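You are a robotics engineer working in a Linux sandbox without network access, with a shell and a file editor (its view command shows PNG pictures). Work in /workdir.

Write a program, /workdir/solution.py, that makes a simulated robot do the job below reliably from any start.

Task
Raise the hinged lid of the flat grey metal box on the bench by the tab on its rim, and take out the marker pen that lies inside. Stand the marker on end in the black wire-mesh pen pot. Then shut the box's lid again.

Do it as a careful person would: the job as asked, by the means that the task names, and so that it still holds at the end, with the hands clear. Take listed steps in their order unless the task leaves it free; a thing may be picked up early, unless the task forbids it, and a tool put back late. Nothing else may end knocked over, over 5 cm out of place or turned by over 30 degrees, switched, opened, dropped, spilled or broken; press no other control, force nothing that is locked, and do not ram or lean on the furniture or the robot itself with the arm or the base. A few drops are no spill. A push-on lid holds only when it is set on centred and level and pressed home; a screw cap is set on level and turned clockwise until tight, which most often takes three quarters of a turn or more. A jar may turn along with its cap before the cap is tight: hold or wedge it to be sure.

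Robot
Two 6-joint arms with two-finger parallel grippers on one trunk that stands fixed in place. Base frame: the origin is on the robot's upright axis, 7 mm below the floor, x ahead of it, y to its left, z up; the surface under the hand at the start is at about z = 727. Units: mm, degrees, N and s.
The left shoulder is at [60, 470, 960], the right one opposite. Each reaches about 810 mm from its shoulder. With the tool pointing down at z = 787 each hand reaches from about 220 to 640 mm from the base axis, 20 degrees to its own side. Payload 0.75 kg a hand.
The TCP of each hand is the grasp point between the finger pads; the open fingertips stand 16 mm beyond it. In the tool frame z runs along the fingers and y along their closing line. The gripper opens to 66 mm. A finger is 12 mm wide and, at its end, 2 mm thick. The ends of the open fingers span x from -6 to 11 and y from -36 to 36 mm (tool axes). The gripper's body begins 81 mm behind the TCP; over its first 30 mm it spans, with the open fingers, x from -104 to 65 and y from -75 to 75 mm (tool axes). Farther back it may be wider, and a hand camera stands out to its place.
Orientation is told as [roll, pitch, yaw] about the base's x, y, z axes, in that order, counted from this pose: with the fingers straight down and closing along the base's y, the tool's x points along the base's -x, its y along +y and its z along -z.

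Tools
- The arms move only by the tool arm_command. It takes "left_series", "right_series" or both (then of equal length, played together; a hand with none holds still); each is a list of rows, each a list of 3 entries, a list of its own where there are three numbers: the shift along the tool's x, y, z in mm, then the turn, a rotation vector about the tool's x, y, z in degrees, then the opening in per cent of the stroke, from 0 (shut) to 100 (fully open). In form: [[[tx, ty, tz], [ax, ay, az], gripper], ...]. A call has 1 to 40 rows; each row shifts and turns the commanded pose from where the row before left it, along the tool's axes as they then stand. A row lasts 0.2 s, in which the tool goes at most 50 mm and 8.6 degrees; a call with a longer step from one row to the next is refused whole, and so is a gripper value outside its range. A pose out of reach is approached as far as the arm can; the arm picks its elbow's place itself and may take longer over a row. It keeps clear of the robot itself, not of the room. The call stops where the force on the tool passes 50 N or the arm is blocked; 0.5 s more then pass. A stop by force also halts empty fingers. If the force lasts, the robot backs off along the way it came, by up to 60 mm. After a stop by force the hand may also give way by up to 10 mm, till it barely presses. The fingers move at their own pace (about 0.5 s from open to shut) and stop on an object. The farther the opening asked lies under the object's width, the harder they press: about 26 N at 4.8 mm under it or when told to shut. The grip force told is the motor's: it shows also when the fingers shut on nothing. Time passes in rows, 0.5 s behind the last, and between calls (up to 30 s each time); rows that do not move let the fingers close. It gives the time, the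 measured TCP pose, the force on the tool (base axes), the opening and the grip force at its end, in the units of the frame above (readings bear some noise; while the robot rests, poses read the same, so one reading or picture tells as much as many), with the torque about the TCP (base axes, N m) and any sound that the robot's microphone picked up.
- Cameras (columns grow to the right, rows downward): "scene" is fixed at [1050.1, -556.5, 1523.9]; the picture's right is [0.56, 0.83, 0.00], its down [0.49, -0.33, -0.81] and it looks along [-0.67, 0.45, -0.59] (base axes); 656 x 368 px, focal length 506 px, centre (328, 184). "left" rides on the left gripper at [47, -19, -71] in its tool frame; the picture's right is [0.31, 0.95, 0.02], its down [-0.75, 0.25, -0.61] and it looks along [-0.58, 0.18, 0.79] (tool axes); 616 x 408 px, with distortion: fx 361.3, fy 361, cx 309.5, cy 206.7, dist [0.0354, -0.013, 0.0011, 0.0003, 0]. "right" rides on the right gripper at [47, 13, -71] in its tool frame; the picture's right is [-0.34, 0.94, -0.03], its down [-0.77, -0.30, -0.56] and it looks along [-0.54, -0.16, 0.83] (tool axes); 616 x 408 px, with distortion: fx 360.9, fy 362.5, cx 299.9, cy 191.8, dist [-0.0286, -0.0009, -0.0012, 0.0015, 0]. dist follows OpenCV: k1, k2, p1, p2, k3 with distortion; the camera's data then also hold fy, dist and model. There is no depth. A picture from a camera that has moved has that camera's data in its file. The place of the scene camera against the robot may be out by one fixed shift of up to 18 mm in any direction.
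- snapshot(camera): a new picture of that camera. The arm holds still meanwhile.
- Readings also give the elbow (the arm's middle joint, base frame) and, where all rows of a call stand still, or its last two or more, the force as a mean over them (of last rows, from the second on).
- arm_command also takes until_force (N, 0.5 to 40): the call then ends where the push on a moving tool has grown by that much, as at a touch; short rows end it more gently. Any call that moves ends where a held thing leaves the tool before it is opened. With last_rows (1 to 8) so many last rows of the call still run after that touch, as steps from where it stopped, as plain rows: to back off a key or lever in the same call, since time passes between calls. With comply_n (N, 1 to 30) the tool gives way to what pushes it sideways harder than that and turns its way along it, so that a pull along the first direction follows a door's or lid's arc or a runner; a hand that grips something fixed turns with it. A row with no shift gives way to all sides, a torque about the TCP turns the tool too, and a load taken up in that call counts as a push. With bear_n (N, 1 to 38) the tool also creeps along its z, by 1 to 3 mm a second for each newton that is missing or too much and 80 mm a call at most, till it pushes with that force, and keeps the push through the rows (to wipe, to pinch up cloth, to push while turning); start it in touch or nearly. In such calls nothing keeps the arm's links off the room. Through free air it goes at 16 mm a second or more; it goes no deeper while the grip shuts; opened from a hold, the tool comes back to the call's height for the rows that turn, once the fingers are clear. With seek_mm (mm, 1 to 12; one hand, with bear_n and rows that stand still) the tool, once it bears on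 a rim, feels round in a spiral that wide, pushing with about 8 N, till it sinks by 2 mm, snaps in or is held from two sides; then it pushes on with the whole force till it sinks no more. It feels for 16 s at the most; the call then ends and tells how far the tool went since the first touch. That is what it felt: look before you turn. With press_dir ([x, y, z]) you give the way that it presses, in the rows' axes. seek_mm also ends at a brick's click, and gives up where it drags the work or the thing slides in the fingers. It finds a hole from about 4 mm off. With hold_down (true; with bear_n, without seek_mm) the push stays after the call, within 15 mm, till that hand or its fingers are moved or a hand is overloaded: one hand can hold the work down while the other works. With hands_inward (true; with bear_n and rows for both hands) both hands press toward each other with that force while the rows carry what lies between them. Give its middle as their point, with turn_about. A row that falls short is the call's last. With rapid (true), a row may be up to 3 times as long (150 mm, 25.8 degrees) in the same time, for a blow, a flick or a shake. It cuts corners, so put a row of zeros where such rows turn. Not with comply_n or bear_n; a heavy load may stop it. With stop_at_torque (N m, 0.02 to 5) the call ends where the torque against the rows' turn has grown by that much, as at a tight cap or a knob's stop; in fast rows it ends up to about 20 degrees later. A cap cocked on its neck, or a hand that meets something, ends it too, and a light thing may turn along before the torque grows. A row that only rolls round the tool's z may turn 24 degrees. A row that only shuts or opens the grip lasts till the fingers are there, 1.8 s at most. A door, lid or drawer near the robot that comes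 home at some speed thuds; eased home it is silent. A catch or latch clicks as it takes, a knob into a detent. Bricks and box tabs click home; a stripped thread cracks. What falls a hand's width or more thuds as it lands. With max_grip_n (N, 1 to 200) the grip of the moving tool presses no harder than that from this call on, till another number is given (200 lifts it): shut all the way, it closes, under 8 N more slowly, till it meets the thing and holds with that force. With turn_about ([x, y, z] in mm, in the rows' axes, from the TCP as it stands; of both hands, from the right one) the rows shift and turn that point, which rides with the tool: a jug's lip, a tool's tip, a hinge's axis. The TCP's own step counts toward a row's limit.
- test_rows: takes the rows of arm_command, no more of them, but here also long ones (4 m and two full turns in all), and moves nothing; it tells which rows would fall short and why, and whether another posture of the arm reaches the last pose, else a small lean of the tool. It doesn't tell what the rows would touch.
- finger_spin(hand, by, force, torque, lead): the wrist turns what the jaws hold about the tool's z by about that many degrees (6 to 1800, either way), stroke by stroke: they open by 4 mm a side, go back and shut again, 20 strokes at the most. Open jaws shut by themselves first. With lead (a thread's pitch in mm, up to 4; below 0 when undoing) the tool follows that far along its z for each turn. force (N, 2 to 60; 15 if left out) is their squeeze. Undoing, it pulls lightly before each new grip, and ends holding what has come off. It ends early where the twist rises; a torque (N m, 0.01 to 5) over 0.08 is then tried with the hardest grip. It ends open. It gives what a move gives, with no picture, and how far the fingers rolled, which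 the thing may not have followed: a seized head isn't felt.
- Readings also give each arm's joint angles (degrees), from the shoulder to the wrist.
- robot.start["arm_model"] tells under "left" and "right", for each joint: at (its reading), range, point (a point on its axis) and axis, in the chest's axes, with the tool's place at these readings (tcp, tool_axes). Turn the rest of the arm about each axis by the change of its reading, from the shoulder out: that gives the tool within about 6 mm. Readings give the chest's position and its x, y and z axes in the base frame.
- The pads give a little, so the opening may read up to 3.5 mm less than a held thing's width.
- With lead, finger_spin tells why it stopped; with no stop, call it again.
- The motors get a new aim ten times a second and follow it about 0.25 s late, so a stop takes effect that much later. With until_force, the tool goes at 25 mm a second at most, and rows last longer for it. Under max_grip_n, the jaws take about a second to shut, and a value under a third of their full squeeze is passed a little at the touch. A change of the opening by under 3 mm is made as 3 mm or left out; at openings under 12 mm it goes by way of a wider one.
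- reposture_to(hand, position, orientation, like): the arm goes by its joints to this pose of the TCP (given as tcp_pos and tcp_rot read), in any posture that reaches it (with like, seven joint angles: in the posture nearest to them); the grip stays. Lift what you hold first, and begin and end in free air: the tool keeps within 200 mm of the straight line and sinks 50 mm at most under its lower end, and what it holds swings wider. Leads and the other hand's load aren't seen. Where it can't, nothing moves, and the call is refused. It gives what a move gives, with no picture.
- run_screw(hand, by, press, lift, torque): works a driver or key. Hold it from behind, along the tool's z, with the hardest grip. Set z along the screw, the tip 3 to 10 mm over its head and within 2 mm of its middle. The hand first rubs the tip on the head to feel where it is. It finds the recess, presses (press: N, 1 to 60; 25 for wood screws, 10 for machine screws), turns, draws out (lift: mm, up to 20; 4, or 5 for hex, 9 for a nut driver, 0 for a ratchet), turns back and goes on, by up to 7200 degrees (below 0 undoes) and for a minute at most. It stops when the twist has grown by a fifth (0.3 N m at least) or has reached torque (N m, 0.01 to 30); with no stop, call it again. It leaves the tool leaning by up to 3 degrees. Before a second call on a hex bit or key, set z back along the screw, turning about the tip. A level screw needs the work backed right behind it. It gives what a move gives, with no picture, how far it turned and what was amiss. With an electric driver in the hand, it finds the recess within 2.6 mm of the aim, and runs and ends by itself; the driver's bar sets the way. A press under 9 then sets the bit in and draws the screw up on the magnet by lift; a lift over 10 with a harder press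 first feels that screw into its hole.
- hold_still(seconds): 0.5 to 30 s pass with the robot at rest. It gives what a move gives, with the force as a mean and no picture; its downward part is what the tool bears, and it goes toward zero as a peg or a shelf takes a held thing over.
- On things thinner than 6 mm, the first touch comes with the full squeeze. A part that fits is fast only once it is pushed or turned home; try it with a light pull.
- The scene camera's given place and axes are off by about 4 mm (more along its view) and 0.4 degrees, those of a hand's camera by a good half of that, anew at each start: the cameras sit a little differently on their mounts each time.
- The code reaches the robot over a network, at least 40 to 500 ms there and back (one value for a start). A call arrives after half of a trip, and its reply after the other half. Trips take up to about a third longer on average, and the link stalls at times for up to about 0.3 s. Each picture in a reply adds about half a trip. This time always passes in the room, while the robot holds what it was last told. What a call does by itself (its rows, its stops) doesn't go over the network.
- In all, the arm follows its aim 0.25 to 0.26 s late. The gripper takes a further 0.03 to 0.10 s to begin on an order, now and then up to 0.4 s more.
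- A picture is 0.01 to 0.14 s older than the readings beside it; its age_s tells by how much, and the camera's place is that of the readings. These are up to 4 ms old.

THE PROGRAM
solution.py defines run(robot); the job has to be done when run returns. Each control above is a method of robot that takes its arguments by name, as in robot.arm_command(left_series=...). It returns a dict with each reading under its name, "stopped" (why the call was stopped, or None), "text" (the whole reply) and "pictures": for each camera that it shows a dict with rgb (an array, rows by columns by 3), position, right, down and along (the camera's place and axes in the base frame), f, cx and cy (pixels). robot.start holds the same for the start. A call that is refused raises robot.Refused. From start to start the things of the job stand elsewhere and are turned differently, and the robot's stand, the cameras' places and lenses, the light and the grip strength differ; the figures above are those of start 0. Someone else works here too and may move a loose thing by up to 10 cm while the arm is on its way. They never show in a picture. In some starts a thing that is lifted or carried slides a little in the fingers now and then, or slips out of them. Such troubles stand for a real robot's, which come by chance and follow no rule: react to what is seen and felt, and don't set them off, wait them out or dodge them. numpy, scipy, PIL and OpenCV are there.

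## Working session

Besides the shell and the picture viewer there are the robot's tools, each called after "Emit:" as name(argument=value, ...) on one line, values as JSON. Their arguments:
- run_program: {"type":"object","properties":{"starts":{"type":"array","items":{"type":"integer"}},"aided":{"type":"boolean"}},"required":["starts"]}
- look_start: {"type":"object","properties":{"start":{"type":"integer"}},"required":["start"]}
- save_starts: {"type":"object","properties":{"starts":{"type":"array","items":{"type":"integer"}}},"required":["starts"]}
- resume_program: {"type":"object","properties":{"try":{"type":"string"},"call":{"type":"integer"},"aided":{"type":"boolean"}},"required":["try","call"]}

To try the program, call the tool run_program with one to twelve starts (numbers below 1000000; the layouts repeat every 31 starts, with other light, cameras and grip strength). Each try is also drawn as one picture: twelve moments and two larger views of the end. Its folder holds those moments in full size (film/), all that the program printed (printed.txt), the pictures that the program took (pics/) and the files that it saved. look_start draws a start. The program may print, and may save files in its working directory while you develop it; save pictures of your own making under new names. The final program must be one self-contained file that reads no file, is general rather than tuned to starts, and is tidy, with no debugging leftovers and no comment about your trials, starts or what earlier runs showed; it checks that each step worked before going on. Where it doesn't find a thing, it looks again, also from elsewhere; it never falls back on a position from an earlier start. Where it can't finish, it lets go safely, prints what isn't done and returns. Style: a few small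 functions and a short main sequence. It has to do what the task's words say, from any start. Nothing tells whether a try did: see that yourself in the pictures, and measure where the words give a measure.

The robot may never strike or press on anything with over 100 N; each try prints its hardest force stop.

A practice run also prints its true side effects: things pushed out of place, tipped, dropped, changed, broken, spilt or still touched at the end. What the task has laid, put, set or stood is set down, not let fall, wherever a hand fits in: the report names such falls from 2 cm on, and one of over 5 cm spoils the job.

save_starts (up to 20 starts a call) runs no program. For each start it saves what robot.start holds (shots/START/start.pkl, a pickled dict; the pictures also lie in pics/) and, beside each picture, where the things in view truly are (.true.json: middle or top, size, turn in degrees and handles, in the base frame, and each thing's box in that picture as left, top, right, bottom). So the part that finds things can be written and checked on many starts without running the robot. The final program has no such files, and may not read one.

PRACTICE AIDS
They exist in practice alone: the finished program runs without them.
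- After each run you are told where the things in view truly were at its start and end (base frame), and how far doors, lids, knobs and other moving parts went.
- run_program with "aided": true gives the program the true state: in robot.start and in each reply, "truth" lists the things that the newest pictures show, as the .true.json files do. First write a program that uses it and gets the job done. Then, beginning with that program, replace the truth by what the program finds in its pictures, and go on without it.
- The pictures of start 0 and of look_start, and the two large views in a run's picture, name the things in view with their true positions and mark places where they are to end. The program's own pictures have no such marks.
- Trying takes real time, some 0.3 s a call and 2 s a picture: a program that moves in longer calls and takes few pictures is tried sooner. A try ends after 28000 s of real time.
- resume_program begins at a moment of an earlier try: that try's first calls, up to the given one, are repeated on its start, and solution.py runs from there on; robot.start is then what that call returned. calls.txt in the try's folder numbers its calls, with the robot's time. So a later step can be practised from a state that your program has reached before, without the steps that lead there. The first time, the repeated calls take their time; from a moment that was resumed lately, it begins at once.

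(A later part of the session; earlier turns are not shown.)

View /workdir/view/a.png

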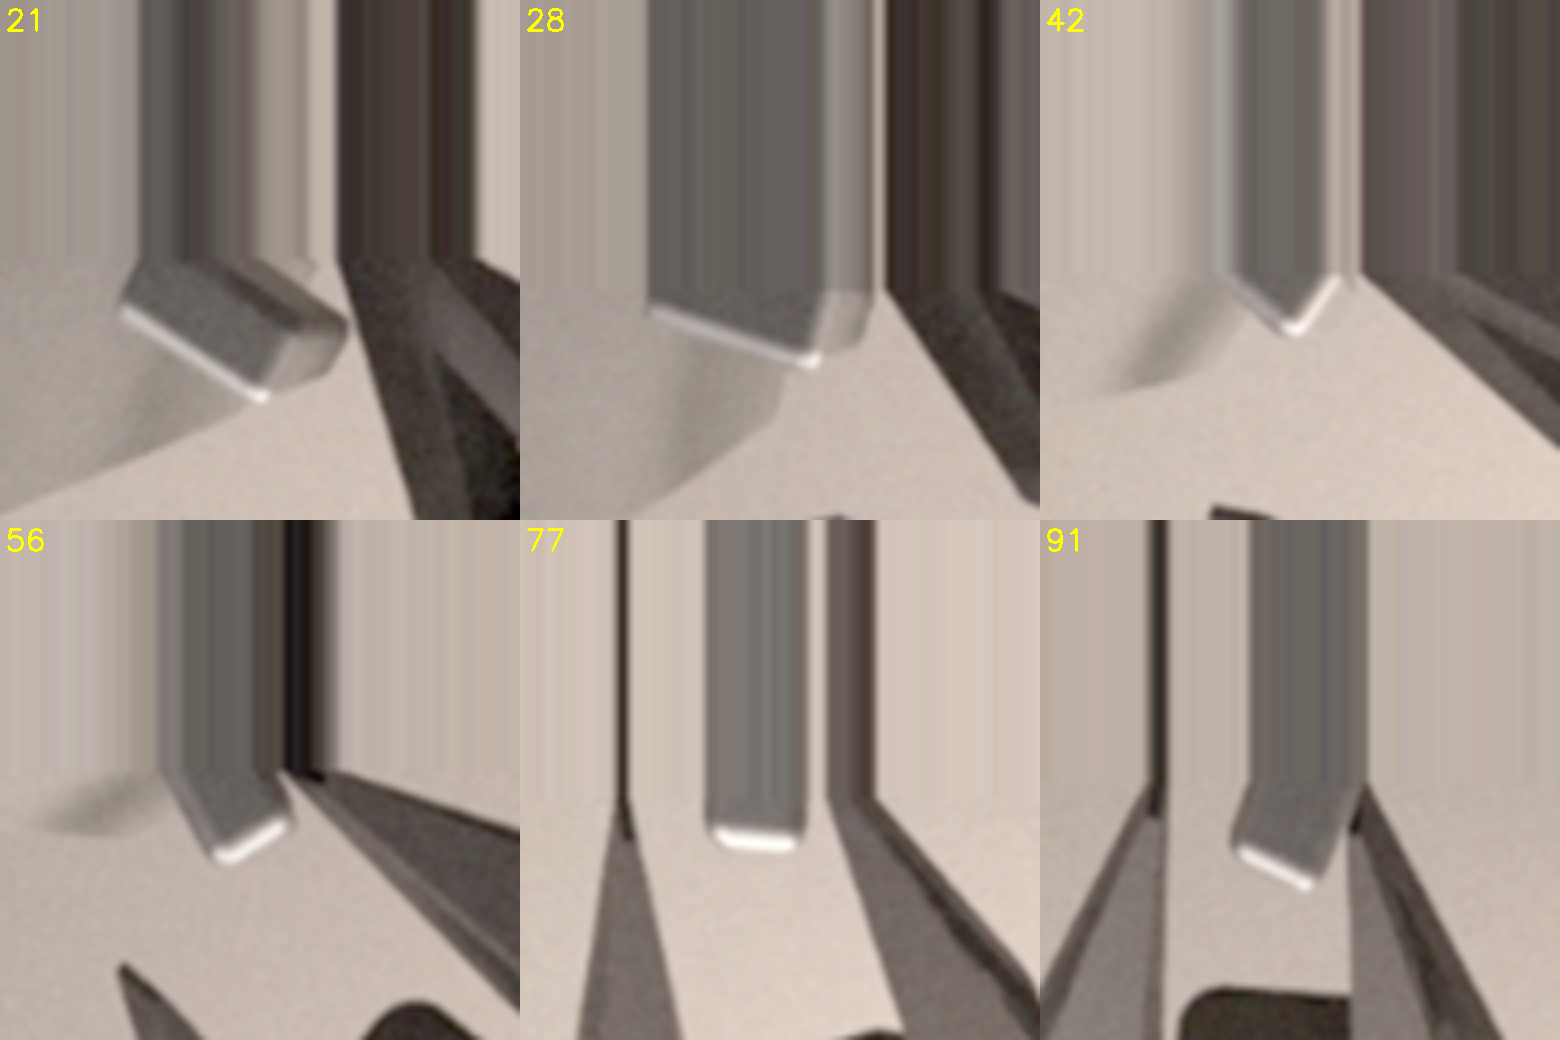

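```bash
cd /workdir && ls src dev && wc -l src/*.py && cat src/f_lid.py
```

```text
dev:
arc.py
base0.py
brief.sh
build.sh
cal.pkl
cal2.pkl
calls.sh
drift.py
ed.py
exp1.py
exp2.py
exp3.py
exp4.py
filt.py
fits.py
kin.py
lay.py
lead.py
leads.pkl
mid.py
mkreplay.py
mont.py
moves.py
per.py
pics.py
pinch.py
pots.py
replay.py
sel.py
show.sh
side.py
sol007.py
sol011.py
sol012.py
sol013.py
sol016.py
sol018.py
sol019.py
sol021.py
sol022.py
sol023.py
sol024.py
sol025.py
sol027.py
sol030.py
sol031.py
sol032plain.py
sol034.py
summ.py
swing.py
t1.py
t10.py
t11.py
t12.py
t13.py
t14.py
t15.py
t16.py
t17.py
t18.py
t19.py
t2.py
t20.py
t21.py
t22.py
t23.py
t24.py
t25.py
t26.py
t27.py
t28.py
t29.py
t3.py
t30.py
t31.py
t32.py
t33.py
t34.py
t35.py
t36.py
t37.py
t38.py
t39.py
t4.py
t40.py
t41.py
t42.py
t43.py
t44.py
t45.py
t46.py
t47.py
t48.py
t49.py
t5.py
t50.py
t51.py
t52.py
t6.py
t7.py
t8.py
t9.py
util.py
vis0.py
wrap.py
x_drop.py
x_side.py
x_touch.py
x_wall.py
z.py

src:
a_geom.py
b_shapes.py
c_vision.py
d_arm.py
e_find.py
f_lid.py
g_marker.py
h_main.py
  108 src/a_geom.py
   73 src/b_shapes.py
  175 src/c_vision.py
  245 src/d_arm.py
  125 src/e_find.py
  146 src/f_lid.py
  258 src/g_marker.py
   59 src/h_main.py
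 1189 total
# ---------------------------------------------------------------- the lid

SIDEWAYS = np.array([[57., 40, 124, -5, -55, 80], [68, 35, 120, 40, -30, 45]])
TAB_INSET, SLACK_UNDER, SLACK_OVER = 17, 4.2, 2.7
LID_ANGLES, LOOK_ANGLE = range(0, LID_OPEN + 1, 7), 42


def fingertips(s, T, opening):
    """The upper and the lower fingertip in the lid's axes, from where the tab's left end meets the lid."""
    return apply(inv(lid_pose(s)) @ T, [(-6, -opening / 2, 16), (-6, opening / 2, 16)]) - (*TAB[1][:2], TAB[0][2])


def at_tab(s, tilt):
    """Wish for the fingertips above and below the tab, coming from its left with about this tilt (a sine).

    The hand turns less than the lid, which brings the lower finger well under the tab.
    The upper one keeps a gap to the lid's wall, widest where a push would shift the box most,
    less the bite: what the wall proved farther away than it looks.
    """
    lag = np.interp(s['lid'][0], (7, 49), (-0.05, 0.45))
    gap = np.interp(s['lid'][0], (7, 21, 28, 42, 63, 91), (3.5, 1.5, 1.5, 4, 4.5, 1.5)) - s['bite'][0]
    axes = unit(lid_pose(s)[:3, :3])

    def wish(T):
        _, y, z = T[:3, :3].T @ axes
        upper, lower = fingertips(s, T, cage_opening(s, T))
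        slack = lower @ y - max(lower[1] * y[1], 0)
        return [5 * (upper[0] + gap), 2 * (max(upper[1], lower[1]) + TAB_INSET), 3 * (slack - SLACK_UNDER),
                40 * (y[0] - lag), 15 * min(z[0] - 0.62, 0), 6 * (y[1] - tilt), 25 * max(y[1] - 0.55, 0)]

    return wish


def slant_at_tab(s, T):
    """By how much (sines) the fingers' closing line slants across the tab and along it."""
    return np.clip(unit(lid_pose(s)[:3, :2].T) @ T[:3, 1], -0.8, 0.8)


def cage_opening(s, T):
    """Opening that leaves the tab its slack between the fingers, so that it can swivel there."""
    (depth, _, thickness), slant = np.subtract(*TAB[::-1]), np.abs(np.arcsin(slant_at_tab(s, T)))
    return (thickness + SLACK_UNDER + SLACK_OVER + np.tan(slant) @ (depth / 2, TAB_INSET + 5)) / np.cos(slant[1])


def lid_arc(arm):
    """For each of the lid's angles, the joint angles and the opening that keep the tab between the fingers.

    While the lid is low the hand is tilted, so that the lower fingertip clears the rim's step behind the tab.
    """
    s, seeds, tilt, arc = arm.world.state(), SIDEWAYS, 0, {}
    for angle in LID_ANGLES:
        s['lid'][0] = angle
        q = arm.plan(at_tab(s, max(tilt, np.interp(angle, (0, 14, 28, 35), (0.1, 0.55, 0.55, 0)))), seeds, s, 35).angles
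        seeds, tilt = [q], 0.75 * max(slant_at_tab(s, arm.forward(q))[1], 0)
        arc[angle] = Hold(q, cage_opening(s, arm.forward(q)))
    return arc


def off_tab(arm, q, out, up=0):
    """Joint angles with the fingers so much farther out from the lid and up, the hand turned aside if need be."""
    T = pose(up * UP - out * unit(lid_pose(arm.world.state())[:3, 0])) @ arm.forward(q)
    return arm.reach(T, q, 0.3) if out else q


def take_tab(arm, angle):
    """Close in on the tab, looking on the way. The upper fingertip has to stay over the lid's narrow wall."""
    q, opening = lid_arc(arm)[angle]
    arm.opening = min(opening + 18, arm.STROKE)
    arm.travel(off_tab(arm, q, 20, 30 if angle else 70))
    for out, pace in ((14, 20), (0, 5)):
        if not arm.world.accept(arm.world.fit(arm.view(), tab_edges), 0.45):
            raise Failed('the tab is not where it was')
        T = arm.forward(off_tab(arm, lid_arc(arm)[angle].angles, out))
        arm.slide(T @ pose((0, 7 if angle else 0, 0)), pace, within=3 + out / 4)


def feel_lid(arm):
    """With the fingers round the open lid's tab, rest a fingertip on the lid's wall to learn where that is."""
    q, opening = lid_arc(arm)[LID_OPEN]
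    arm.grip(opening)
    arm.slide(pose(13 * unit(lid_pose(arm.world.state())[:3, 0])) @ arm.forward(q), 3)
    if arm.pinching and arm.width > opening + 1.5:
        raise Failed('the tab is not loose between the fingers')
    upper, _ = fingertips(arm.world.state(), arm.tool(), arm.width)
    arm.world.assume('bite', np.clip(upper[0] + 1.5, -4, 10), [0])


def swing_lid(arm, angles):
    """Lead the lid by its tab through the angles, with a look on the way, and ease it home. Tight fingers give way."""
    world, arc, relief = arm.world, lid_arc(arm), 0
    for before, angle in zip(angles, angles[1:]):
        arm.opening = min(max(arc[before].opening, arc[angle].opening) + relief, arm.STROKE)
        arm.drive([arc[angle].angles], np.interp(abs(angle - angles[-1]), (0, 7, 14), (1.5, 4, 10)))
        relief += 4 * arm.pinching
        if angle == LOOK_ANGLE:
            world.assume('lid', angle - 2, [2])
            world.loosen('box', (3, 2, 0.5))
            if world.accept(world.fit(arm.view(), tab_edges), 0.45):
                world.assume('bite', 0, [0])
            arc = lid_arc(arm)
    world.assume('lid', angles[-1], [0.2])
    world.loosen('box', (3, 3, 1))


def leave_tab(arm, angle):
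    """From the open lid the hand draws back along its fingers, since the stretched arm lifts poorly."""
    arm.grip(arm.opening + 10)
    q = arm.angles()
    if angle:
        arm.slide(pose(15 * UP) @ arm.forward(q) @ pose((0, 0, -60)), 8)
    else:
        arm.slide(arm.forward(off_tab(arm, q, 16)), 8)
        arm.slide(arm.forward(off_tab(arm, q, 25, 70)))
    arm.opening = arm.STROKE


def look_at_box(arm, offset):
    """Find the box with the hand's camera, from elsewhere and with the scene camera's help if need be."""
    for shift in ((0, 0, 0), (0, 0, 60), (0, 130, 60), (0, -130, 60)):
        s = arm.world.state()
        target = apply(box_pose(s), (40, 0, 100) if is_open(s) else (-20, 0, 79))
        if find_box(arm.world, arm.look(target + shift, offset)):
            return
        find_box(arm.world, scene_view(arm.robot.snapshot(camera='scene')))
    raise Failed('the box was not found')


def set_lid(arm, opened):
    """Open or shut the lid, and see that it stays so."""
    look_at_box(arm, (-130, 110, 320))
    if is_open(arm.world.state()) != opened:
        if opened:
            look_at_box(arm, (-150, 130, 200))
        angles = LID_ANGLES if opened else LID_ANGLES[::-1]
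        take_tab(arm, angles[0])
        if not opened:
            feel_lid(arm)
        swing_lid(arm, angles)
        leave_tab(arm, angles[-1])
        look_at_box(arm, (-170, 130, 280))
    if is_open(arm.world.state()) != opened:
        arm.world.assume('bite', arm.world.state()['bite'] + 3, [0])
        raise Failed('the lid did not come along')
    arm.go_home()
```

```bash
cd /workdir && cat src/a_geom.py src/b_shapes.py src/c_vision.py
```

```text
"""Take the marker out of the lidded box, stand it in the pen pot and shut the box."""
import re
from collections import namedtuple
from contextlib import suppress
from copy import copy, deepcopy
from itertools import accumulate, product

import cv2
import numpy as np
from numpy.linalg import inv, norm
from scipy.linalg import block_diag
from scipy.optimize import least_squares
from scipy.spatial.distance import cdist
from scipy.spatial.transform import Rotation

# Nominal sizes in mm. The box's axes: x toward the hinge, y along it, z up from the bench.
BODY = (-84, -125, 0), (84, 125, 53)
WALLS = (-83, -124, -999), (83, 124, 999)
LID = (-84, -125, 53.3), (84, 125, 81.3)
TAB = (-97.6, -34.5, 55.5), (-84, 34.5, 62.4)
HINGE = (86, 0, 53.3)
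LID_OPEN = 105
POT_RADIUS, POT_HEIGHT = 40, 98
FLOOR = 4
MARKER_RADIUS, MARKER_LENGTH = 9, 135
TRUNK = (-200, -620, 772), (175, 620, 835)
ARM_BERTH = 110
PADS = np.array([2., 0., 9.])
UP = np.array([0., 0., 1.])

Fit = namedtuple('Fit', 'score evidence mean cov')
Marker = namedtuple('Marker', 'score middle axis')
Plan = namedtuple('Plan', 'cost angles')
Choice = namedtuple('Choice', 'cost grasp angles')
Hold = namedtuple('Hold', 'angles opening')


class Failed(Exception):
    """A step could not be done."""


# ---------------------------------------------------------------- geometry

def pose(shift=(0, 0, 0), turn=(0, 0, 0), about=(0, 0, 0)):
    """Transform that turns (rotation vector, degrees) about a point and then shifts."""
    T = np.eye(4)
    T[:3, :3] = cv2.Rodrigues(np.radians(np.array(turn, float)))[0]
    T[:3, 3] = np.add(shift, about) - T[:3, :3] @ about
    return T


def frame(origin, z, y):
    """Pose with the given z axis, and its y axis as near to y as can be."""
    T, x = pose(origin), unit(np.cross(y, z))
    T[:3, :3] = np.c_[x, np.cross(unit(z), x), unit(z)]
    return T


def turn_of(T):
    return np.degrees(cv2.Rodrigues(T[:3, :3])[0].ravel())


def change(A, B):
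    """Shift and turn (base axes) that lead from one pose to another."""
    return np.r_[B[:3, 3] - A[:3, 3], turn_of(B[:3, :3] @ A[:3, :3].T)]


def apply(T, points):
    return np.asarray(points, float) @ T[:3, :3].T + T[:3, 3]


def unit(v):
    return np.asarray(v, float) / norm(v, axis=-1, keepdims=True)


def outline(corners, spacing):
    """Edge samples along a polyline; each is a point and a second one just beyond it."""
    samples, corners = [], np.array(corners, float)
    for a, b in zip(corners, corners[1:]):
        n = max(1, round(norm(b - a) / spacing))
        samples += [a + np.outer([t, t + 0.01], b - a) / n for t in np.arange(n) + 0.5]
    return np.array(samples)


def rim(block, level, spacing):
    """Edge samples round the bottom (level 0) or top (level 1) of a block."""
    (x0, y0, _), (x1, y1, _) = block
    z = block[level][2]
    return outline([(x0, y0, z), (x1, y0, z), (x1, y1, z), (x0, y1, z), (x0, y0, z)], spacing)


def ring(radius, height):
    return outline([(radius * np.cos(a), radius * np.sin(a), height) for a in np.linspace(0, 2 * np.pi, 40)], 9)


def distance(points, block):
    """Signed distance of points from a block."""
    d = np.maximum(block[0] - points, points - block[1])
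    return norm(np.maximum(d, 0), axis=-1) + np.minimum(d.max(-1), 0)


def hidden(points, eye, block):
    """Which points a block hides from the eye, or shows only at a grazing angle."""
    way = unit(eye - points) + 1e-9
    a, b = (np.subtract(block[0], 1) - points) / way, (np.add(block[1], 1) - points) / way
    return np.maximum(np.minimum(a, b).max(-1), 8) < np.maximum(a, b).min(-1)


# ---------------------------------------------------------------- shapes of the things

def box_pose(s):
    x, y, yaw = s['box']
    return pose((x, y, s['bench'][0]), (0, 0, yaw)) @ np.diag([*s['box size']] * 3 + [1])


def lid_pose(s):
    return box_pose(s) @ pose(turn=(0, s['lid'][0], 0), about=HINGE)


def box_blocks(s):
    return [(box_pose(s), BODY), (lid_pose(s), LID), (lid_pose(s), TAB)]


def free_room(s, other_arm):
    """A function that tells how far points are from the bench, the pot's wall, the box and the rest of the robot."""
    body, lid, bench = inv(box_pose(s)), inv(lid_pose(s)), s['bench'][0]

    def room(points):
        height = points[:, 2] - bench
        wall = np.hypot(norm(points[:, :2] - s['pot'], axis=1) - POT_RADIUS + 1, np.maximum(height - POT_HEIGHT, 0))
        tray = np.maximum(distance(apply(body, points), BODY), -1 - distance(apply(body, points), WALLS))
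        return np.min([height, wall - 2, tray, distance(apply(lid, points), LID), distance(points, TRUNK),
                       cdist(points, other_arm).min(1) - ARM_BERTH], axis=0)

    return room


LID_EDGES = np.concatenate([rim(LID, 1, 9), rim(LID, 0, 14), rim(TAB, 1, 6)])
TAB_EDGES = np.concatenate([rim(TAB, 0, 5), *(outline([(-84, -60, z), (-84, 90, z)], 7) for _, _, z in LID)])
BODY_EDGES = rim(BODY, 1, 9)
POT_EDGES = np.concatenate([ring(POT_RADIUS, POT_HEIGHT - 2), ring(POT_RADIUS - 4, POT_HEIGHT - 2),
                            ring(POT_RADIUS - 1, 2)])


def is_open(s):
    return s['lid'][0] > LID_OPEN / 2


def box_edges(s):
    return np.concatenate([apply(lid_pose(s), LID_EDGES)] + [apply(box_pose(s), BODY_EDGES)] * int(is_open(s)))


def tab_edges(s):
    """The box's edges, with more of them at the tab for a look from close by."""
    return np.concatenate([box_edges(s), apply(lid_pose(s), TAB_EDGES)])


def pot_edges(s):
    return POT_EDGES + np.r_[s['pot'], s['bench']]


def ends_of(middle, axis):
    return np.array([middle + end * MARKER_LENGTH / 2 * axis for end in (-1, 1)])


def finger(sign, width, length, margin=0):
    """Corners of a finger in tool axes: four at its tip, and four so far behind it."""
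    return np.array([[(x, sign * (width / 2 + y), 16 - back)
                      for x in (-3 - 0.35 * back - margin, 7 + 0.19 * back + margin)
                      for y in (0.11 * back - margin, 1.7 + 0.48 * back + margin)]
                     for back in (-margin, length)])


def finger_edges(width):
    edges = []
    for sign in (-1, 1):
        tip, root = finger(sign, width, 36)
        edges += [outline([root[0], tip[0], tip[2], root[2]], 3), outline([tip[3], root[3]], 3)]
    return np.concatenate(edges)


# ---------------------------------------------------------------- seeing

class View:
    """A picture with its lens, its edges by direction, and its camera's pose for a given state."""
    DIRECTIONS = 12

    def __init__(self, picture, camera):
        self.camera, self.rgb = camera, picture['rgb']
        self.focal = np.array([picture['f'], picture.get('fy', picture['f'])])
        self.centre = np.array([picture['cx'], picture['cy']])
        self.lens = picture.get('dist', np.zeros(5))
        self.free = np.pad(np.ones(np.subtract(self.rgb.shape[:2], 6), np.uint8), 3)
        self.tone = cv2.GaussianBlur(np.log(self.rgb.astype(np.float32) + 25), (0, 0), 0.9)
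        gx, gy = cv2.Sobel(self.tone, -1, 1, 0) / 8, cv2.Sobel(self.tone, -1, 0, 1) / 8
        self.slopes = np.dstack([(gx * gx).mean(2), (gx * gy).mean(2), (gy * gy).mean(2)])
        self.trace_edges(1, 0.004)

    def trace_edges(self, clutter, grain):
        """Rate each pixel as an edge of each direction, against the slopes around it and the picture's grain."""
        xx, xy, yy = cv2.split(cv2.GaussianBlur(self.slopes, (0, 0), 0.8))
        level = clutter * cv2.GaussianBlur(np.sqrt(xx + yy), (0, 0), 5) + grain
        self.edges = [(((yy - xx) * np.cos(a) - 2 * xy * np.sin(a) - 0.6 * (xx + yy)) / (1.6 * level ** 2))
                      .clip(0, 1).astype(np.float32)
                      for a in np.arange(self.DIRECTIONS) * 2 * np.pi / self.DIRECTIONS]
        self.spread = {}

    def project(self, points):
        """Pixels of points given in the camera's axes."""
        xy = points[..., :2] / np.maximum(points[..., 2:], 1)
        r2 = np.minimum((xy ** 2).sum(-1, keepdims=True), 2)
        k1, k2, p1, p2, _ = self.lens
        bent = xy * (1 + k1 * r2 + k2 * r2 ** 2 + 2 * xy.clip(-2, 2) @ [[p2], [p1]]) + r2 * [p2, p1]
        return bent * self.focal + self.centre

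    def cover(self, points):
        """Leave out what a convex body (camera's axes) covers."""
        cv2.fillConvexPoly(self.free, cv2.convexHull(self.project(points).astype(np.int32)), 0)

    def index(self, pixels):
        x, y = np.moveaxis(np.rint(pixels.clip(0, np.subtract(self.free.shape[::-1], 1))).astype(int), -1, 0)
        return y, x

    def support(self, samples, reach, unseen=0.3):
        """For each edge sample, how well (0 to 1) an edge of its direction shows within reach pixels."""
        if reach not in self.spread:
            disc = cv2.getStructuringElement(cv2.MORPH_ELLIPSE, (2 * reach + 1,) * 2)
            self.spread[reach] = np.array([cv2.GaussianBlur(cv2.dilate(e * self.free, disc), (0, 0), 0.6 * reach)
                                           for e in self.edges])
        pixels = self.project(samples)
        way = pixels[..., 1, :] - pixels[..., 0, :]
        kind = np.rint(np.arctan2(way[..., 1], way[..., 0]) * self.DIRECTIONS / np.pi).astype(int)
        y, x = self.index(pixels[..., 0, :])
        return np.where(self.free[y, x], self.spread[reach][kind % self.DIRECTIONS, y, x], unseen)

    def nearest_edges(self, samples, reach):
        """The edge pixel across each sample, and the edge's normal weighted by its trustworthiness."""
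        pixels, each = self.project(samples), np.arange(len(samples))
        normal = unit(pixels[:, 1] - pixels[:, 0] + 1e-9) @ [[0, 1], [-1, 0]]
        steps = np.arange(-reach, reach + 0.1, 0.25)
        line = (pixels[:, :1].clip(-99, 9999) + steps[:, None] * normal[:, None]).astype(np.float32)
        xx, xy, yy = cv2.split(cv2.remap(self.slopes, line, None, cv2.INTER_CUBIC))
        nx, ny = normal.T[:, :, None]
        strength = np.sqrt(np.maximum(5 * (xx * nx * nx + 2 * xy * nx * ny + yy * ny * ny) - 4 * (xx + yy), 0))
        best = (strength * np.exp(-0.7 * (steps / reach) ** 2)).argmax(1)
        usable = self.free[self.index(line)].all(1) & (np.abs(steps[best]) < reach)
        blur = 1 + 0.5 * self.focal[0] / np.maximum(samples[:, 0, 2], 30)
        return line[each, best], normal * (usable * np.minimum(strength[each, best] / 0.03, 1) / blur)[:, None]


class World:
    """Gaussian belief about the things and about the errors of the arms and cameras."""

    def __init__(self):
        self.slots, self.mean, self.cov = {}, np.zeros(0), np.zeros((0, 0))
        self.random, self.troubles = np.random.default_rng(0), 0

    def whim(self, count=None):
        """Random numbers that grow with each trouble, so that a step is not tried again in just the same way."""
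        return self.troubles * self.random.uniform(-1, 1, count)

    def assume(self, name, mean, spread):
        """Set some values anew, independent of all that is known."""
        if name not in self.slots:
            self.slots[name] = slice(len(self.mean), len(self.mean) + len(spread))
            self.mean, self.cov = np.r_[self.mean, spread], block_diag(self.cov, np.diag(spread))
        slot = self.slots[name]
        self.mean[slot], self.cov[slot], self.cov[:, slot] = mean, 0, 0
        self.loosen(name, spread)

    def loosen(self, name, spread):
        self.cov[self.slots[name], self.slots[name]] += np.diag(np.square(spread))

    def state(self, values=None):
        return {name: (self.mean if values is None else values)[slot].copy() for name, slot in self.slots.items()}

    def fit(self, view, shape, occluders=box_blocks, tries=4000, fewest=25):
        """Match a shape's edges to a view: the belief that would follow, and the share of edges found."""
        self.assume('wobble', 0, [0.5] * 3 + [0.1] * 3)
        root = np.linalg.cholesky(self.cov + 1e-10 * np.eye(len(self.mean)))

        def seen(z):
            s = self.state(self.mean + root @ z)
            return apply(inv(view.camera(s)), shape(s))

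        def linearise(z):
            s = self.state(self.mean + root @ z)
            points, eye = shape(s)[:, 0], view.camera(s)[:3, 3]
            shown = np.ones(len(points), bool)
            for T, block in occluders(s):
                shown &= ~hidden(apply(inv(T), points), apply(inv(T), eye), block)
            samples, shown[0] = seen(z), True
            return samples[shown], np.array([seen(z + e / 100) - samples for e in np.eye(len(z))])[:, shown] * 100

        fits = []
        for z in self.search(view, *linearise(np.zeros(len(root))), tries):
            for reach in (6, 3, 2):
                samples, slope = linearise(z)
                z, samples, information = self.refine(view, samples, slope, z, reach)
            found = np.where(samples[:, 0, 2] < 120, view.support(samples, 3, np.nan), view.support(samples, 1, np.nan))
            score = np.nansum(found) / max(np.isfinite(found).sum(), fewest) - 0.004 * z @ z
            evidence = np.nansum(found - 0.3) - z @ z / 2
            fits.append(Fit(score, evidence, self.mean + root @ z, root @ inv(information) @ root.T))
        return max(fits, key=lambda fit: fit.score)

    def search(self, view, samples, slope, tries):
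        """Coarse to fine random search over the belief; gives the few best deviations from it."""
        thin = len(samples) // 120 + 1
        samples, slope = samples[::thin], slope[:, ::thin]
        moves = view.project(samples[:, 0] + slope[:, :, 0] / 100) - view.project(samples[:, 0])
        moves = moves.clip(-2, 2).reshape(len(slope), -1) * 100 / np.sqrt(len(samples))
        modes, size, _ = np.linalg.svd(moves, full_matrices=False)
        modes, size = modes[:, :8], size[:8] + 1e-6
        slope = np.tensordot(modes.T, slope, 1)

        def rate(z, reach):
            return view.support(samples + np.tensordot(z, slope, 1), reach).mean(-1) - 0.004 * (z ** 2).sum(-1)

        z = self.random.normal(size=(tries, len(size))) * np.minimum(size / 4, 1.2)
        for reach, keep in ((10, 80), (5, 40), (3, 16), (1, 6)):
            z = z[np.argsort(-rate(z, reach))[:keep]]
            for _ in range(6):
                near = z[:, None] + self.random.normal(size=(keep, 16, len(size))) * np.minimum(reach / size, 1) / 2
                near[:, 0] = z
                z = near[np.arange(keep), rate(near, reach).argmax(1)]
        return z[np.argsort(-rate(z, 1))[:3]] @ modes.T

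    @staticmethod
    def refine(view, samples, slope, z, reach):
        """Draw the samples onto the nearest edges by robust least squares."""
        edge, normal = view.nearest_edges(samples, reach)
        for _ in range(4):
            pixels = view.project(samples[:, 0])
            miss = ((pixels - edge) * normal).sum(-1)
            J = ((view.project(samples[:, 0] + slope[:, :, 0] / 100) - pixels) * normal).sum(-1) * 100
            weighted = J / (1 + (2 * miss) ** 2)
            information = weighted @ J.T + np.eye(len(z))
            step = -np.linalg.solve(information, weighted @ miss + z)
            z, samples = z + step, samples + np.tensordot(step, slope, 1)
        return z, samples, information

    def accept(self, fit, least=0.5):
        if fit.score >= least:
            self.mean, self.cov = fit.mean, fit.cov
        return fit.score >= least


def camera_pose(picture):
    return frame(picture['position'], picture['along'], picture['down'])


def scene_view(reply):
    picture = reply['pictures']['scene']
    return View(picture, lambda s: camera_pose(picture) @ pose(*s['scene camera'].reshape(2, 3)))
```

```bash
cd /workdir && cat src/d_arm.py src/e_find.py
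```

```text
# ---------------------------------------------------------------- moving

class Arm:
    """One arm. Poses and angles are true ones: the joint errors in the belief are allowed for."""
    JOINTS = [0, 1, 3, 4, 5, 6]
    HOME = np.array([15., -20, 95, 0, 90, 15])
    STROKE, BENT = 66, 55
    BALLS = [*product((-10, 10), (-62, -31, 0, 31, 62), [-92], [26]), (-82, 0, -122, 40), (-40, 0, -122, 26),
             (0, 0, -125, 36), (0, 0, -165, 36), (0, 0, -205, 40)]

    def __init__(self, robot, world, side):
        self.robot, self.world, self.side, self.partner = robot, world, side, None
        model = robot.start['arm_model'][side]
        self.zero, limits, axes, points = (np.array(model[key])[self.JOINTS]
                                           for key in ('at', 'range', 'axis', 'point'))
        self.limits = limits.T + np.outer([1, -1], [7, 7, 15, 7, 7, 7])
        self.pivots, self.twists = points + robot.start['chest position'], np.zeros((6, 4, 4))
        self.twists[:, :3, :3] = np.cross(np.eye(3), unit(axes)[:, None])
        self.twists[:, :3, 3] = np.cross(self.pivots, unit(axes))
        self.rest = frame(robot.start[side + '_tcp_pos'], model['tool_axes'][2], model['tool_axes'][1])
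        self.mount = inv(self.rest) @ camera_pose(robot.start['pictures'][side])
        self.body = np.array([*self.BALLS, (*apply(self.mount, (0, 0, -12)), 22)])
        self.command, self.lead, self.opening, self.viewed = self.rest, np.zeros(6), self.STROKE, self.zero
        self.note(robot.start)
        world.assume(side + ' joints', 0, [1, 1, 1, 2, 2, 2.5])
        world.assume(side + ' sag', 0, [0, 0.4, 0.5, 0.6, 0.6, 0])
        world.assume(side + ' camera', 0, [2, 2, 4] + [0.3] * 3)

    def note(self, reply):
        """Keep the readings; the tool's position is told more finely than the joint angles, and sharpens them."""
        q = np.array(reply[self.side + '_joint angles'])[self.JOINTS]
        J, miss = self.jacobian(q)[:3], reply[self.side + '_tcp_pos'] - self.forward(q)[:3, 3]
        self.joints = q + J.T @ np.linalg.solve(J @ J.T + np.eye(3), miss)
        self.width, self.pinching = reply[self.side + '_grip_width'], reply[self.side + '_finger_force'] > 6

    def links(self, q):
        """How each link has moved since the start."""
        a = np.radians(q - self.zero)[:, None, None]
        turns = np.eye(4) + np.sin(a) * self.twists + (1 - np.cos(a)) * self.twists @ self.twists
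        return list(accumulate(turns, np.matmul))

    def forward(self, q):
        return self.links(q)[-1] @ self.rest

    def spine(self):
        """Points along the arm as it stands, from the elbow to the fingers."""
        corners = [*map(apply, self.links(self.joints), self.pivots), self.forward(self.joints)[:3, 3]]
        return np.linspace(corners[2:-1], corners[3:], 4).reshape(-1, 3)

    def jacobian(self, q):
        """Shift and turn of the tool for a degree of each joint."""
        T = self.forward(q)
        return np.array([change(T, self.forward(q + e / 10)) for e in np.eye(6)]).T * 10

    def error(self, q, s):
        """By how much the links stand off the motors' angles."""
        return s[self.side + ' joints'] - s[self.side + ' sag'] * self.jacobian(q)[2] / 9

    def angles(self):
        return self.joints + self.error(self.joints, self.world.state())

    def tool(self):
        return self.forward(self.angles())

    def clearance(self, s, opening=None, load=()):
        """A function of the tool's pose: the room that each part of the hand has to spare."""
        balls = [*self.body, *load]
        for sign, back in product((-1, 1), (0, 15, 30, 50, 70)):
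            corners = finger(sign, opening or self.opening or self.width, back)[1]
            balls += [(*corner, 1 + 0.1 * back) for corner in corners]
        balls, room = np.array(balls), free_room(s, self.partner.spine())
        return lambda T: room(apply(T, balls[:, :3])) - balls[:, 3]

    def lowest(self, T):
        """Height of the lowest part of the hand's body at a pose."""
        return (apply(T, self.body[:, :3])[:, 2] - self.body[:, 3]).min()

    def plan(self, wish, seeds, s=None, opening=None):
        """Joint angles near a seed that bring the terms of wish(tool pose) to zero and keep the hand clear.

        The robot guards its trunk by its own readings, so the hand has to be clear of it by those too.
        """
        s = s or self.world.state()
        spare, error = self.clearance(s, opening), self.error(seeds[0], s)

        def terms(q, seed):
            T = self.forward(q)
            guard = distance(apply(self.forward(q - error), self.body[:, :3]), TRUNK) - self.body[:, 3] + 4
            return np.r_[wish(T), 0.5 * np.minimum(spare(T), 0), 2 * np.minimum(guard, 0),
                         0.3 * min(q[2] - self.BENT, 0), 0.02 * (q - seed)]

        results = [least_squares(terms, np.clip(seed, *self.limits), bounds=self.limits, args=[seed],
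                                 ftol=1e-4, max_nfev=60) for seed in seeds]
        best = cheapest(results)
        return Plan(best.cost, best.x)

    def reach(self, T, seed, stiffness=3):
        """Joint angles for a pose. With little stiffness the hand turns aside where it would not be clear."""
        return self.plan(lambda now: change(now, T) * np.repeat([3, stiffness], 3), [seed]).angles

    def travel(self, goal, pace=40, load=()):
        """Go to some joint angles through free air, raising the shoulder on the way as far as it takes."""
        spare = self.clearance(self.world.state(), load=load)
        for _ in range(3):
            paths = [joint_path(self.angles(), goal, lift).clip(*self.limits) for lift in (0, 8, 16, 24, 32)]
            path = max(paths, key=lambda path: min(30, *(spare(self.forward(q)).min() for q in path[1:-1])))
            arrived = self.drive(path[2::2], pace)
            resting = self.forward(self.joints + self.lead)
            if (norm(change(resting, self.command).reshape(2, 3), axis=1) > (12, 2)).any():
                self.command = resting
            if arrived:
                return
            if abs(self.joints[4]) < 8:
                self.bend_wrist(np.copysign(12, goal[4]))
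        raise Failed('the arm did not get there')

    def bend_wrist(self, angle):
        """Bend the wrist by a move of the joints, since rows can stall where it is straight."""
        q = np.r_[self.joints[:4], angle, self.joints[5]]
        T = self.forward(q)
        orientation = Rotation.from_matrix(T[:3, :3] * (-1, 1, -1)).as_euler('xyz', degrees=True)
        with suppress(self.robot.Refused):
            reply = self.robot.reposture_to(hand=self.side, position=T[:3, 3].tolist(),
                                            orientation=orientation.tolist(), like=np.insert(q, 2, 0).tolist())
            self.note(reply)
            self.command = self.forward(self.joints) if reply['stopped'] else T

    def go_home(self):
        self.opening = self.STROKE
        self.travel(self.HOME)

    def slide(self, T, pace=20, within=np.inf):
        """Go straight to a pose, and correct until the tool is within so many mm of it."""
        for _ in range(3):
            path = [self.angles()]
            for step in between(self.tool(), T, 15, 5):
                path.append(self.reach(step, path[-1]))
            self.drive(path[1:], pace)
            miss = norm(change(self.tool(), T)[:3])
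            if miss < within:
                return
        if miss > within + 12:
            raise Failed('the hand is held up')

    def drive(self, path, pace):
        """Go through joint angles at pace mm a row, leading each joint by its play against friction."""
        s, q, poses = self.world.state(), self.joints, [self.command]
        J = self.jacobian(q)
        lead = np.linalg.solve(J.T @ J + 0.01 * np.eye(6), J.T @ change(self.forward(q), self.command))
        lead = lead.clip(*(play(q) + np.outer([-1, 1], [0.2, 0.8, 0.5, 0.3, 0.3, 0.3])))
        for goal in path:
            goal = goal - self.error(goal, s)
            speeds = np.array([self.jacobian(p) @ (goal - q) for p in (q, goal)]).reshape(2, 2, 3)
            count = int(max(np.abs(goal - q).max() / 6, (norm(speeds, axis=2) / [pace, 6]).max())) + 1
            for step in [(goal - q) / count] * count:
                q = q + step
                lead = (lead + 4 * step).clip(np.minimum(play(q)[0], lead), np.maximum(play(q)[1], lead))
                poses += between(poses[-1], self.forward(q + lead), 49, 8.4)
        self.lead = lead
        return self.send(poses[1:] + poses[-1:])

    def send(self, poses):
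        """Command poses, one a row; tells whether all were played. Being stopped by force is a failure."""
        for first in range(0, len(poses), 40):
            trail = [self.command, *poses[first:first + 40]]
            steps = [inv(A) @ B for A, B in zip(trail, trail[1:])]
            rows = [[step[:3, 3].tolist(), turn_of(step).tolist(), 100 * self.opening / self.STROKE] for step in steps]
            reply = self.robot.arm_command(**{self.side + '_series': rows})
            self.note(reply)
            short = re.search(r'out of reach.*?row (\d+)', reply['text'])
            self.command = self.forward(self.joints) if reply['stopped'] else trail[int(short[1]) if short else -1]
            if reply['stopped'] and 'left the tool' not in reply['stopped']:
                raise Failed(reply['stopped'])
            if reply['stopped'] or short:
                return False
        return True

    def grip(self, opening):
        self.opening = min(opening, self.STROKE)
        self.send([self.command] * 3)

    def view(self):
        """What the hand's camera shows now, less the fingers. The joints' errors drift from view to view."""
        q = self.joints
        self.world.loosen(self.side + ' joints', [0.05 * np.sqrt(norm(q - self.viewed))] * 6)
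        self.viewed = q

        def mount(s):
            return self.mount @ pose(*s[self.side + ' camera'].reshape(2, 3))

        def tool(s):
            return self.forward(q + self.error(q, s)) @ pose(*s['wobble'].reshape(2, 3))

        view = View(self.robot.snapshot(camera=self.side)['pictures'][self.side], lambda s: tool(s) @ mount(s))
        for sign in (-1, 1):
            view.cover(apply(inv(mount(self.world.state())), finger(sign, self.width, 60, 1).reshape(-1, 3)))
        return view

    def look(self, target, offset, aim=(0, 0, 0)):
        """Take a picture of a target from about that offset, with the target in line with a point of the tool."""
        offset = offset + 4 * self.world.whim(3)

        def wish(T):
            camera = T @ self.mount
            return np.r_[60 * (unit(target - camera[:3, 3]) - unit(apply(T, aim) - camera[:3, 3])),
                         0.05 * (camera[:3, 3] - target - offset)]

        self.travel(self.plan(wish, [self.HOME]).angles)
        return self.view()

    def calibrate_camera(self):
        """Find where the camera sits from the look of the open fingers."""
        edges = finger_edges(self.width)
        view = View(self.robot.start['pictures'][self.side],
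                    lambda s: self.mount @ pose(*s[self.side + ' camera'].reshape(2, 3)))
        self.world.accept(self.world.fit(view, lambda s: edges, lambda s: []), 0.4)


def cheapest(options):
    return min(options, key=lambda option: option.cost)


def play(q):
    """How far each joint's command has to lead it, backward and forward, to overcome friction and weight."""
    return np.array([[-0.15, -0.95 - 1.6 * np.sin(np.radians(q[1])), -0.6, -0.3, -0.35, -0.25],
                     [0.15, 0.7, 0.45, 0.2, 0.25, 0.25]])


def joint_path(start, goal, lift):
    """Joint angles from start to goal, the shoulder lifted on the way. The rolls pause while the wrist is straight."""
    share = np.linspace(0, 1, 25)
    path = start + np.outer(share, goal - start)
    rolled = np.cumsum(np.minimum(np.abs(path[1:, 4] + path[:-1, 4]) / 50, 1) ** 3 + 1e-3)
    path[1:, 3::2] = start[3::2] + np.outer(rolled / rolled[-1], (goal - start)[3::2])
    path[:, 1] -= lift * np.minimum(1, 4 * np.minimum(share, 1 - share))
    return path


def between(A, B, mm, degrees):
    """Poses along the straight way from A to B, in steps no longer than that."""
    shift, turn = change(A, B).reshape(2, 3)
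    n = int(max(norm(shift) / mm, norm(turn) / degrees)) + 1
    return [pose(shift * k / n, turn * k / n, A[:3, 3]) @ A for k in range(1, n + 1)]


# ---------------------------------------------------------------- finding the things

def refit(world, view, name, shape, leap, **options):
    """Fit a thing where it was or, if that fits clearly better, where someone may have moved it."""
    fits = []
    for share in (0.015, 1):
        trial = deepcopy(world)
        trial.loosen(name, np.multiply(leap, share))
        fits.append(trial.fit(view, shape, **options))
    return fits[int(fits[1].score > fits[0].score + 0.1)]


def find_box(world, view):
    """Update the box and whether its lid is open or shut; tells whether the view shows it."""
    fits = []
    for angle in (0, LID_OPEN):
        trial = deepcopy(world)
        trial.assume('lid', angle, [0.2])
        fits.append(refit(trial, view, 'box', box_edges, (55, 55, 12), tries=15000, fewest=60))
    return world.accept(max(fits, key=lambda fit: fit.evidence), 0.48)


def find_pot(world, view):
    """Update the pot, whose edges are faint against the bench; tells whether the view shows it."""
    keen = copy(view)
    keen.trace_edges(0.8, 0.001)
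    return world.accept(refit(world, keen, 'pot', pot_edges, (60, 60), fewest=100), 0.45)


# Pairs of patches on one side of the marker, the first brighter than the second.
# A patch is a few spots, each so many mm from the middle toward the cap, and so many mm across.
MARKER_SPOTS = np.array(
    [[[(s + k, 6) for k in range(0, 20, 4)], [(s + k, 11.5) for k in range(0, 20, 4)]] for s in (-56, -30, -4)]
    + [[[(s + k, 13) for k in range(0, 20, 4)], [(s + k, 6) for k in range(0, 20, 4)]] for s in (24, 46)]
    + [[[(bright, t) for t in range(1, 6)], [(dark, t) for t in range(1, 6)]]
       for bright, dark in ((13, 22), (-56, -65), (72, 63))])
DARK_PARTS_ENDS = -72, -56, 13, 72


def marker_judge(world, view):
    """A function that rates middles and axes by how well the view shows a white barrel and a dark cap there."""
    camera = inv(view.camera(world.state()))
    tones = cv2.GaussianBlur(np.dstack([view.tone.min(2), view.tone.max(2)]), (0, 0), 1)
    channel = (np.arange(len(MARKER_SPOTS)) >= 3).astype(int).reshape(-1, 1, 1, 1)

    def judge(middle, axis, spots):
        middle, axis = apply(camera, middle), axis @ camera[:3, :3].T
        across = np.cross(unit(middle), axis)
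        y, x = view.index(view.project(middle + np.tensordot([spots, spots * (1, -1)], [axis, unit(across)], 1)))
        tone, seen = tones[y, x, channel].mean(3), view.free[y, x].all((2, 3))
        edges = (np.tanh(2.5 * (tone[:, :, 0] - tone[:, :, 1])) * seen).min(0).mean(0)
        contrast = tone[:, :3, 0].mean((0, 1)) - tone[:, 3:5, 1].mean((0, 1))
        return edges * np.clip(contrast / 0.8, 0, 1) * np.minimum(2 * norm(across, axis=1), 1) ** 2

    return judge


def find_marker(world, judges, place, span, tries=30000, doubt=0):
    """The best rated marker. place turns numbers within span into middles and axes; doubt favours small ones."""
    def rate(numbers, spots=MARKER_SPOTS):
        scores = [judge(*place(*numbers.T), spots) for judge in judges]
        return np.mean(scores, axis=0) - doubt * np.square(numbers / span).sum(1)

    numbers = world.random.uniform(-1, 1, (tries, len(span))) * span
    coarse = [rate(part, MARKER_SPOTS[:, :, 2:3]) for part in np.array_split(numbers, 40)]
    numbers = numbers[np.argsort(-np.concatenate(coarse))[:60]]
    for step in np.geomspace(4, 0.4, 12):
        near = numbers[:, None] + world.random.normal(0, step, (60, 30, len(span)))
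        near[:, 0] = numbers
        near = near.clip(np.negative(span), span)
        numbers = near[np.arange(60), rate(near.reshape(-1, len(span))).reshape(60, -1).argmax(1)]
    scores = rate(numbers)
    return Marker(scores.max(), *(vectors[scores.argmax()] for vectors in place(*numbers.T)))


def lying_marker(world, view, near, span):
    """The likeliest marker that lies wholly in the box or wholly on the bench, within span mm of a place."""
    s, by_looks = world.state(), marker_judge(world, view)
    box = inv(box_pose(s))

    def place(x, y, yaw):
        middle = np.c_[near[0] + x, near[1] + y, 0 * x + s['bench'] + MARKER_RADIUS]
        middle[:, 2] += FLOOR * (distance(apply(box, middle), WALLS) < 0)
        return middle, np.c_[np.cos(np.radians(yaw)), np.sin(np.radians(yaw)), 0 * yaw]

    def judge(middle, axis, spots):
        walls = distance(apply(box, ends_of(middle, axis)), WALLS)
        return by_looks(middle, axis, spots) * ((walls < 8).all(0) | (walls > -8).all(0))

    return find_marker(world, [judge], place, (span, span, 190), 4000 + 5 * span ** 2)


def still_lies(world, view, marker):
    """Whether light still meets dark sharply at an end of the marker's tail or cap; one in view will do."""
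    lines = marker.middle + np.add.outer(DARK_PARTS_ENDS, range(-9, 10, 2))[..., None] * marker.axis
    y, x = view.index(view.project(apply(inv(view.camera(world.state())), lines)))
    without_glints = cv2.erode(view.tone, np.ones((21, 21)))
    tone, seen = without_glints[y, x].mean(2).T, view.free[y, x].T
    return ((tone[3:] - tone[:-3]) * seen[3:] * seen[:-3] * (-1, 1, -1, 1)).max() > 0.65


def held_marker(arm, judges, grasp):
    """The marker upright in the hand, where it may have slid along its length or swivelled between the pads."""
    T = arm.tool()
    pads, axis, along = apply(T, PADS), T[:3, :3] @ grasp.axis, (grasp.middle - PADS) @ grasp.axis

    def place(x, y, slide, swivel, lean):
        axes = unit(axis + np.tan(np.radians([swivel, lean])).T @ [np.cross(T[:3, 1], axis), T[:3, 1]])
        return pads + np.c_[x, y, 0 * x] + (along + slide)[:, None] * axes, axes

    return find_marker(arm.world, judges, place, (28, 28, 30, 35, 9), 100000, doubt=0.08)


def standing_marker(world, view):
    """The likeliest marker that stands on the pot's floor."""
    s = world.state()

    def place(x0, y0, x1, y1, end):
        up = unit(np.c_[x1 - x0, y1 - y0, 0 * end + POT_HEIGHT - FLOOR])
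        foot = np.c_[x0, y0, 0 * end] + np.r_[s['pot'], s['bench'] + FLOOR + 2]
        return foot + up * MARKER_LENGTH / 2, up * np.sign(end)[:, None]

    return find_marker(world, [marker_judge(world, view)], place, (30,) * 5)
```

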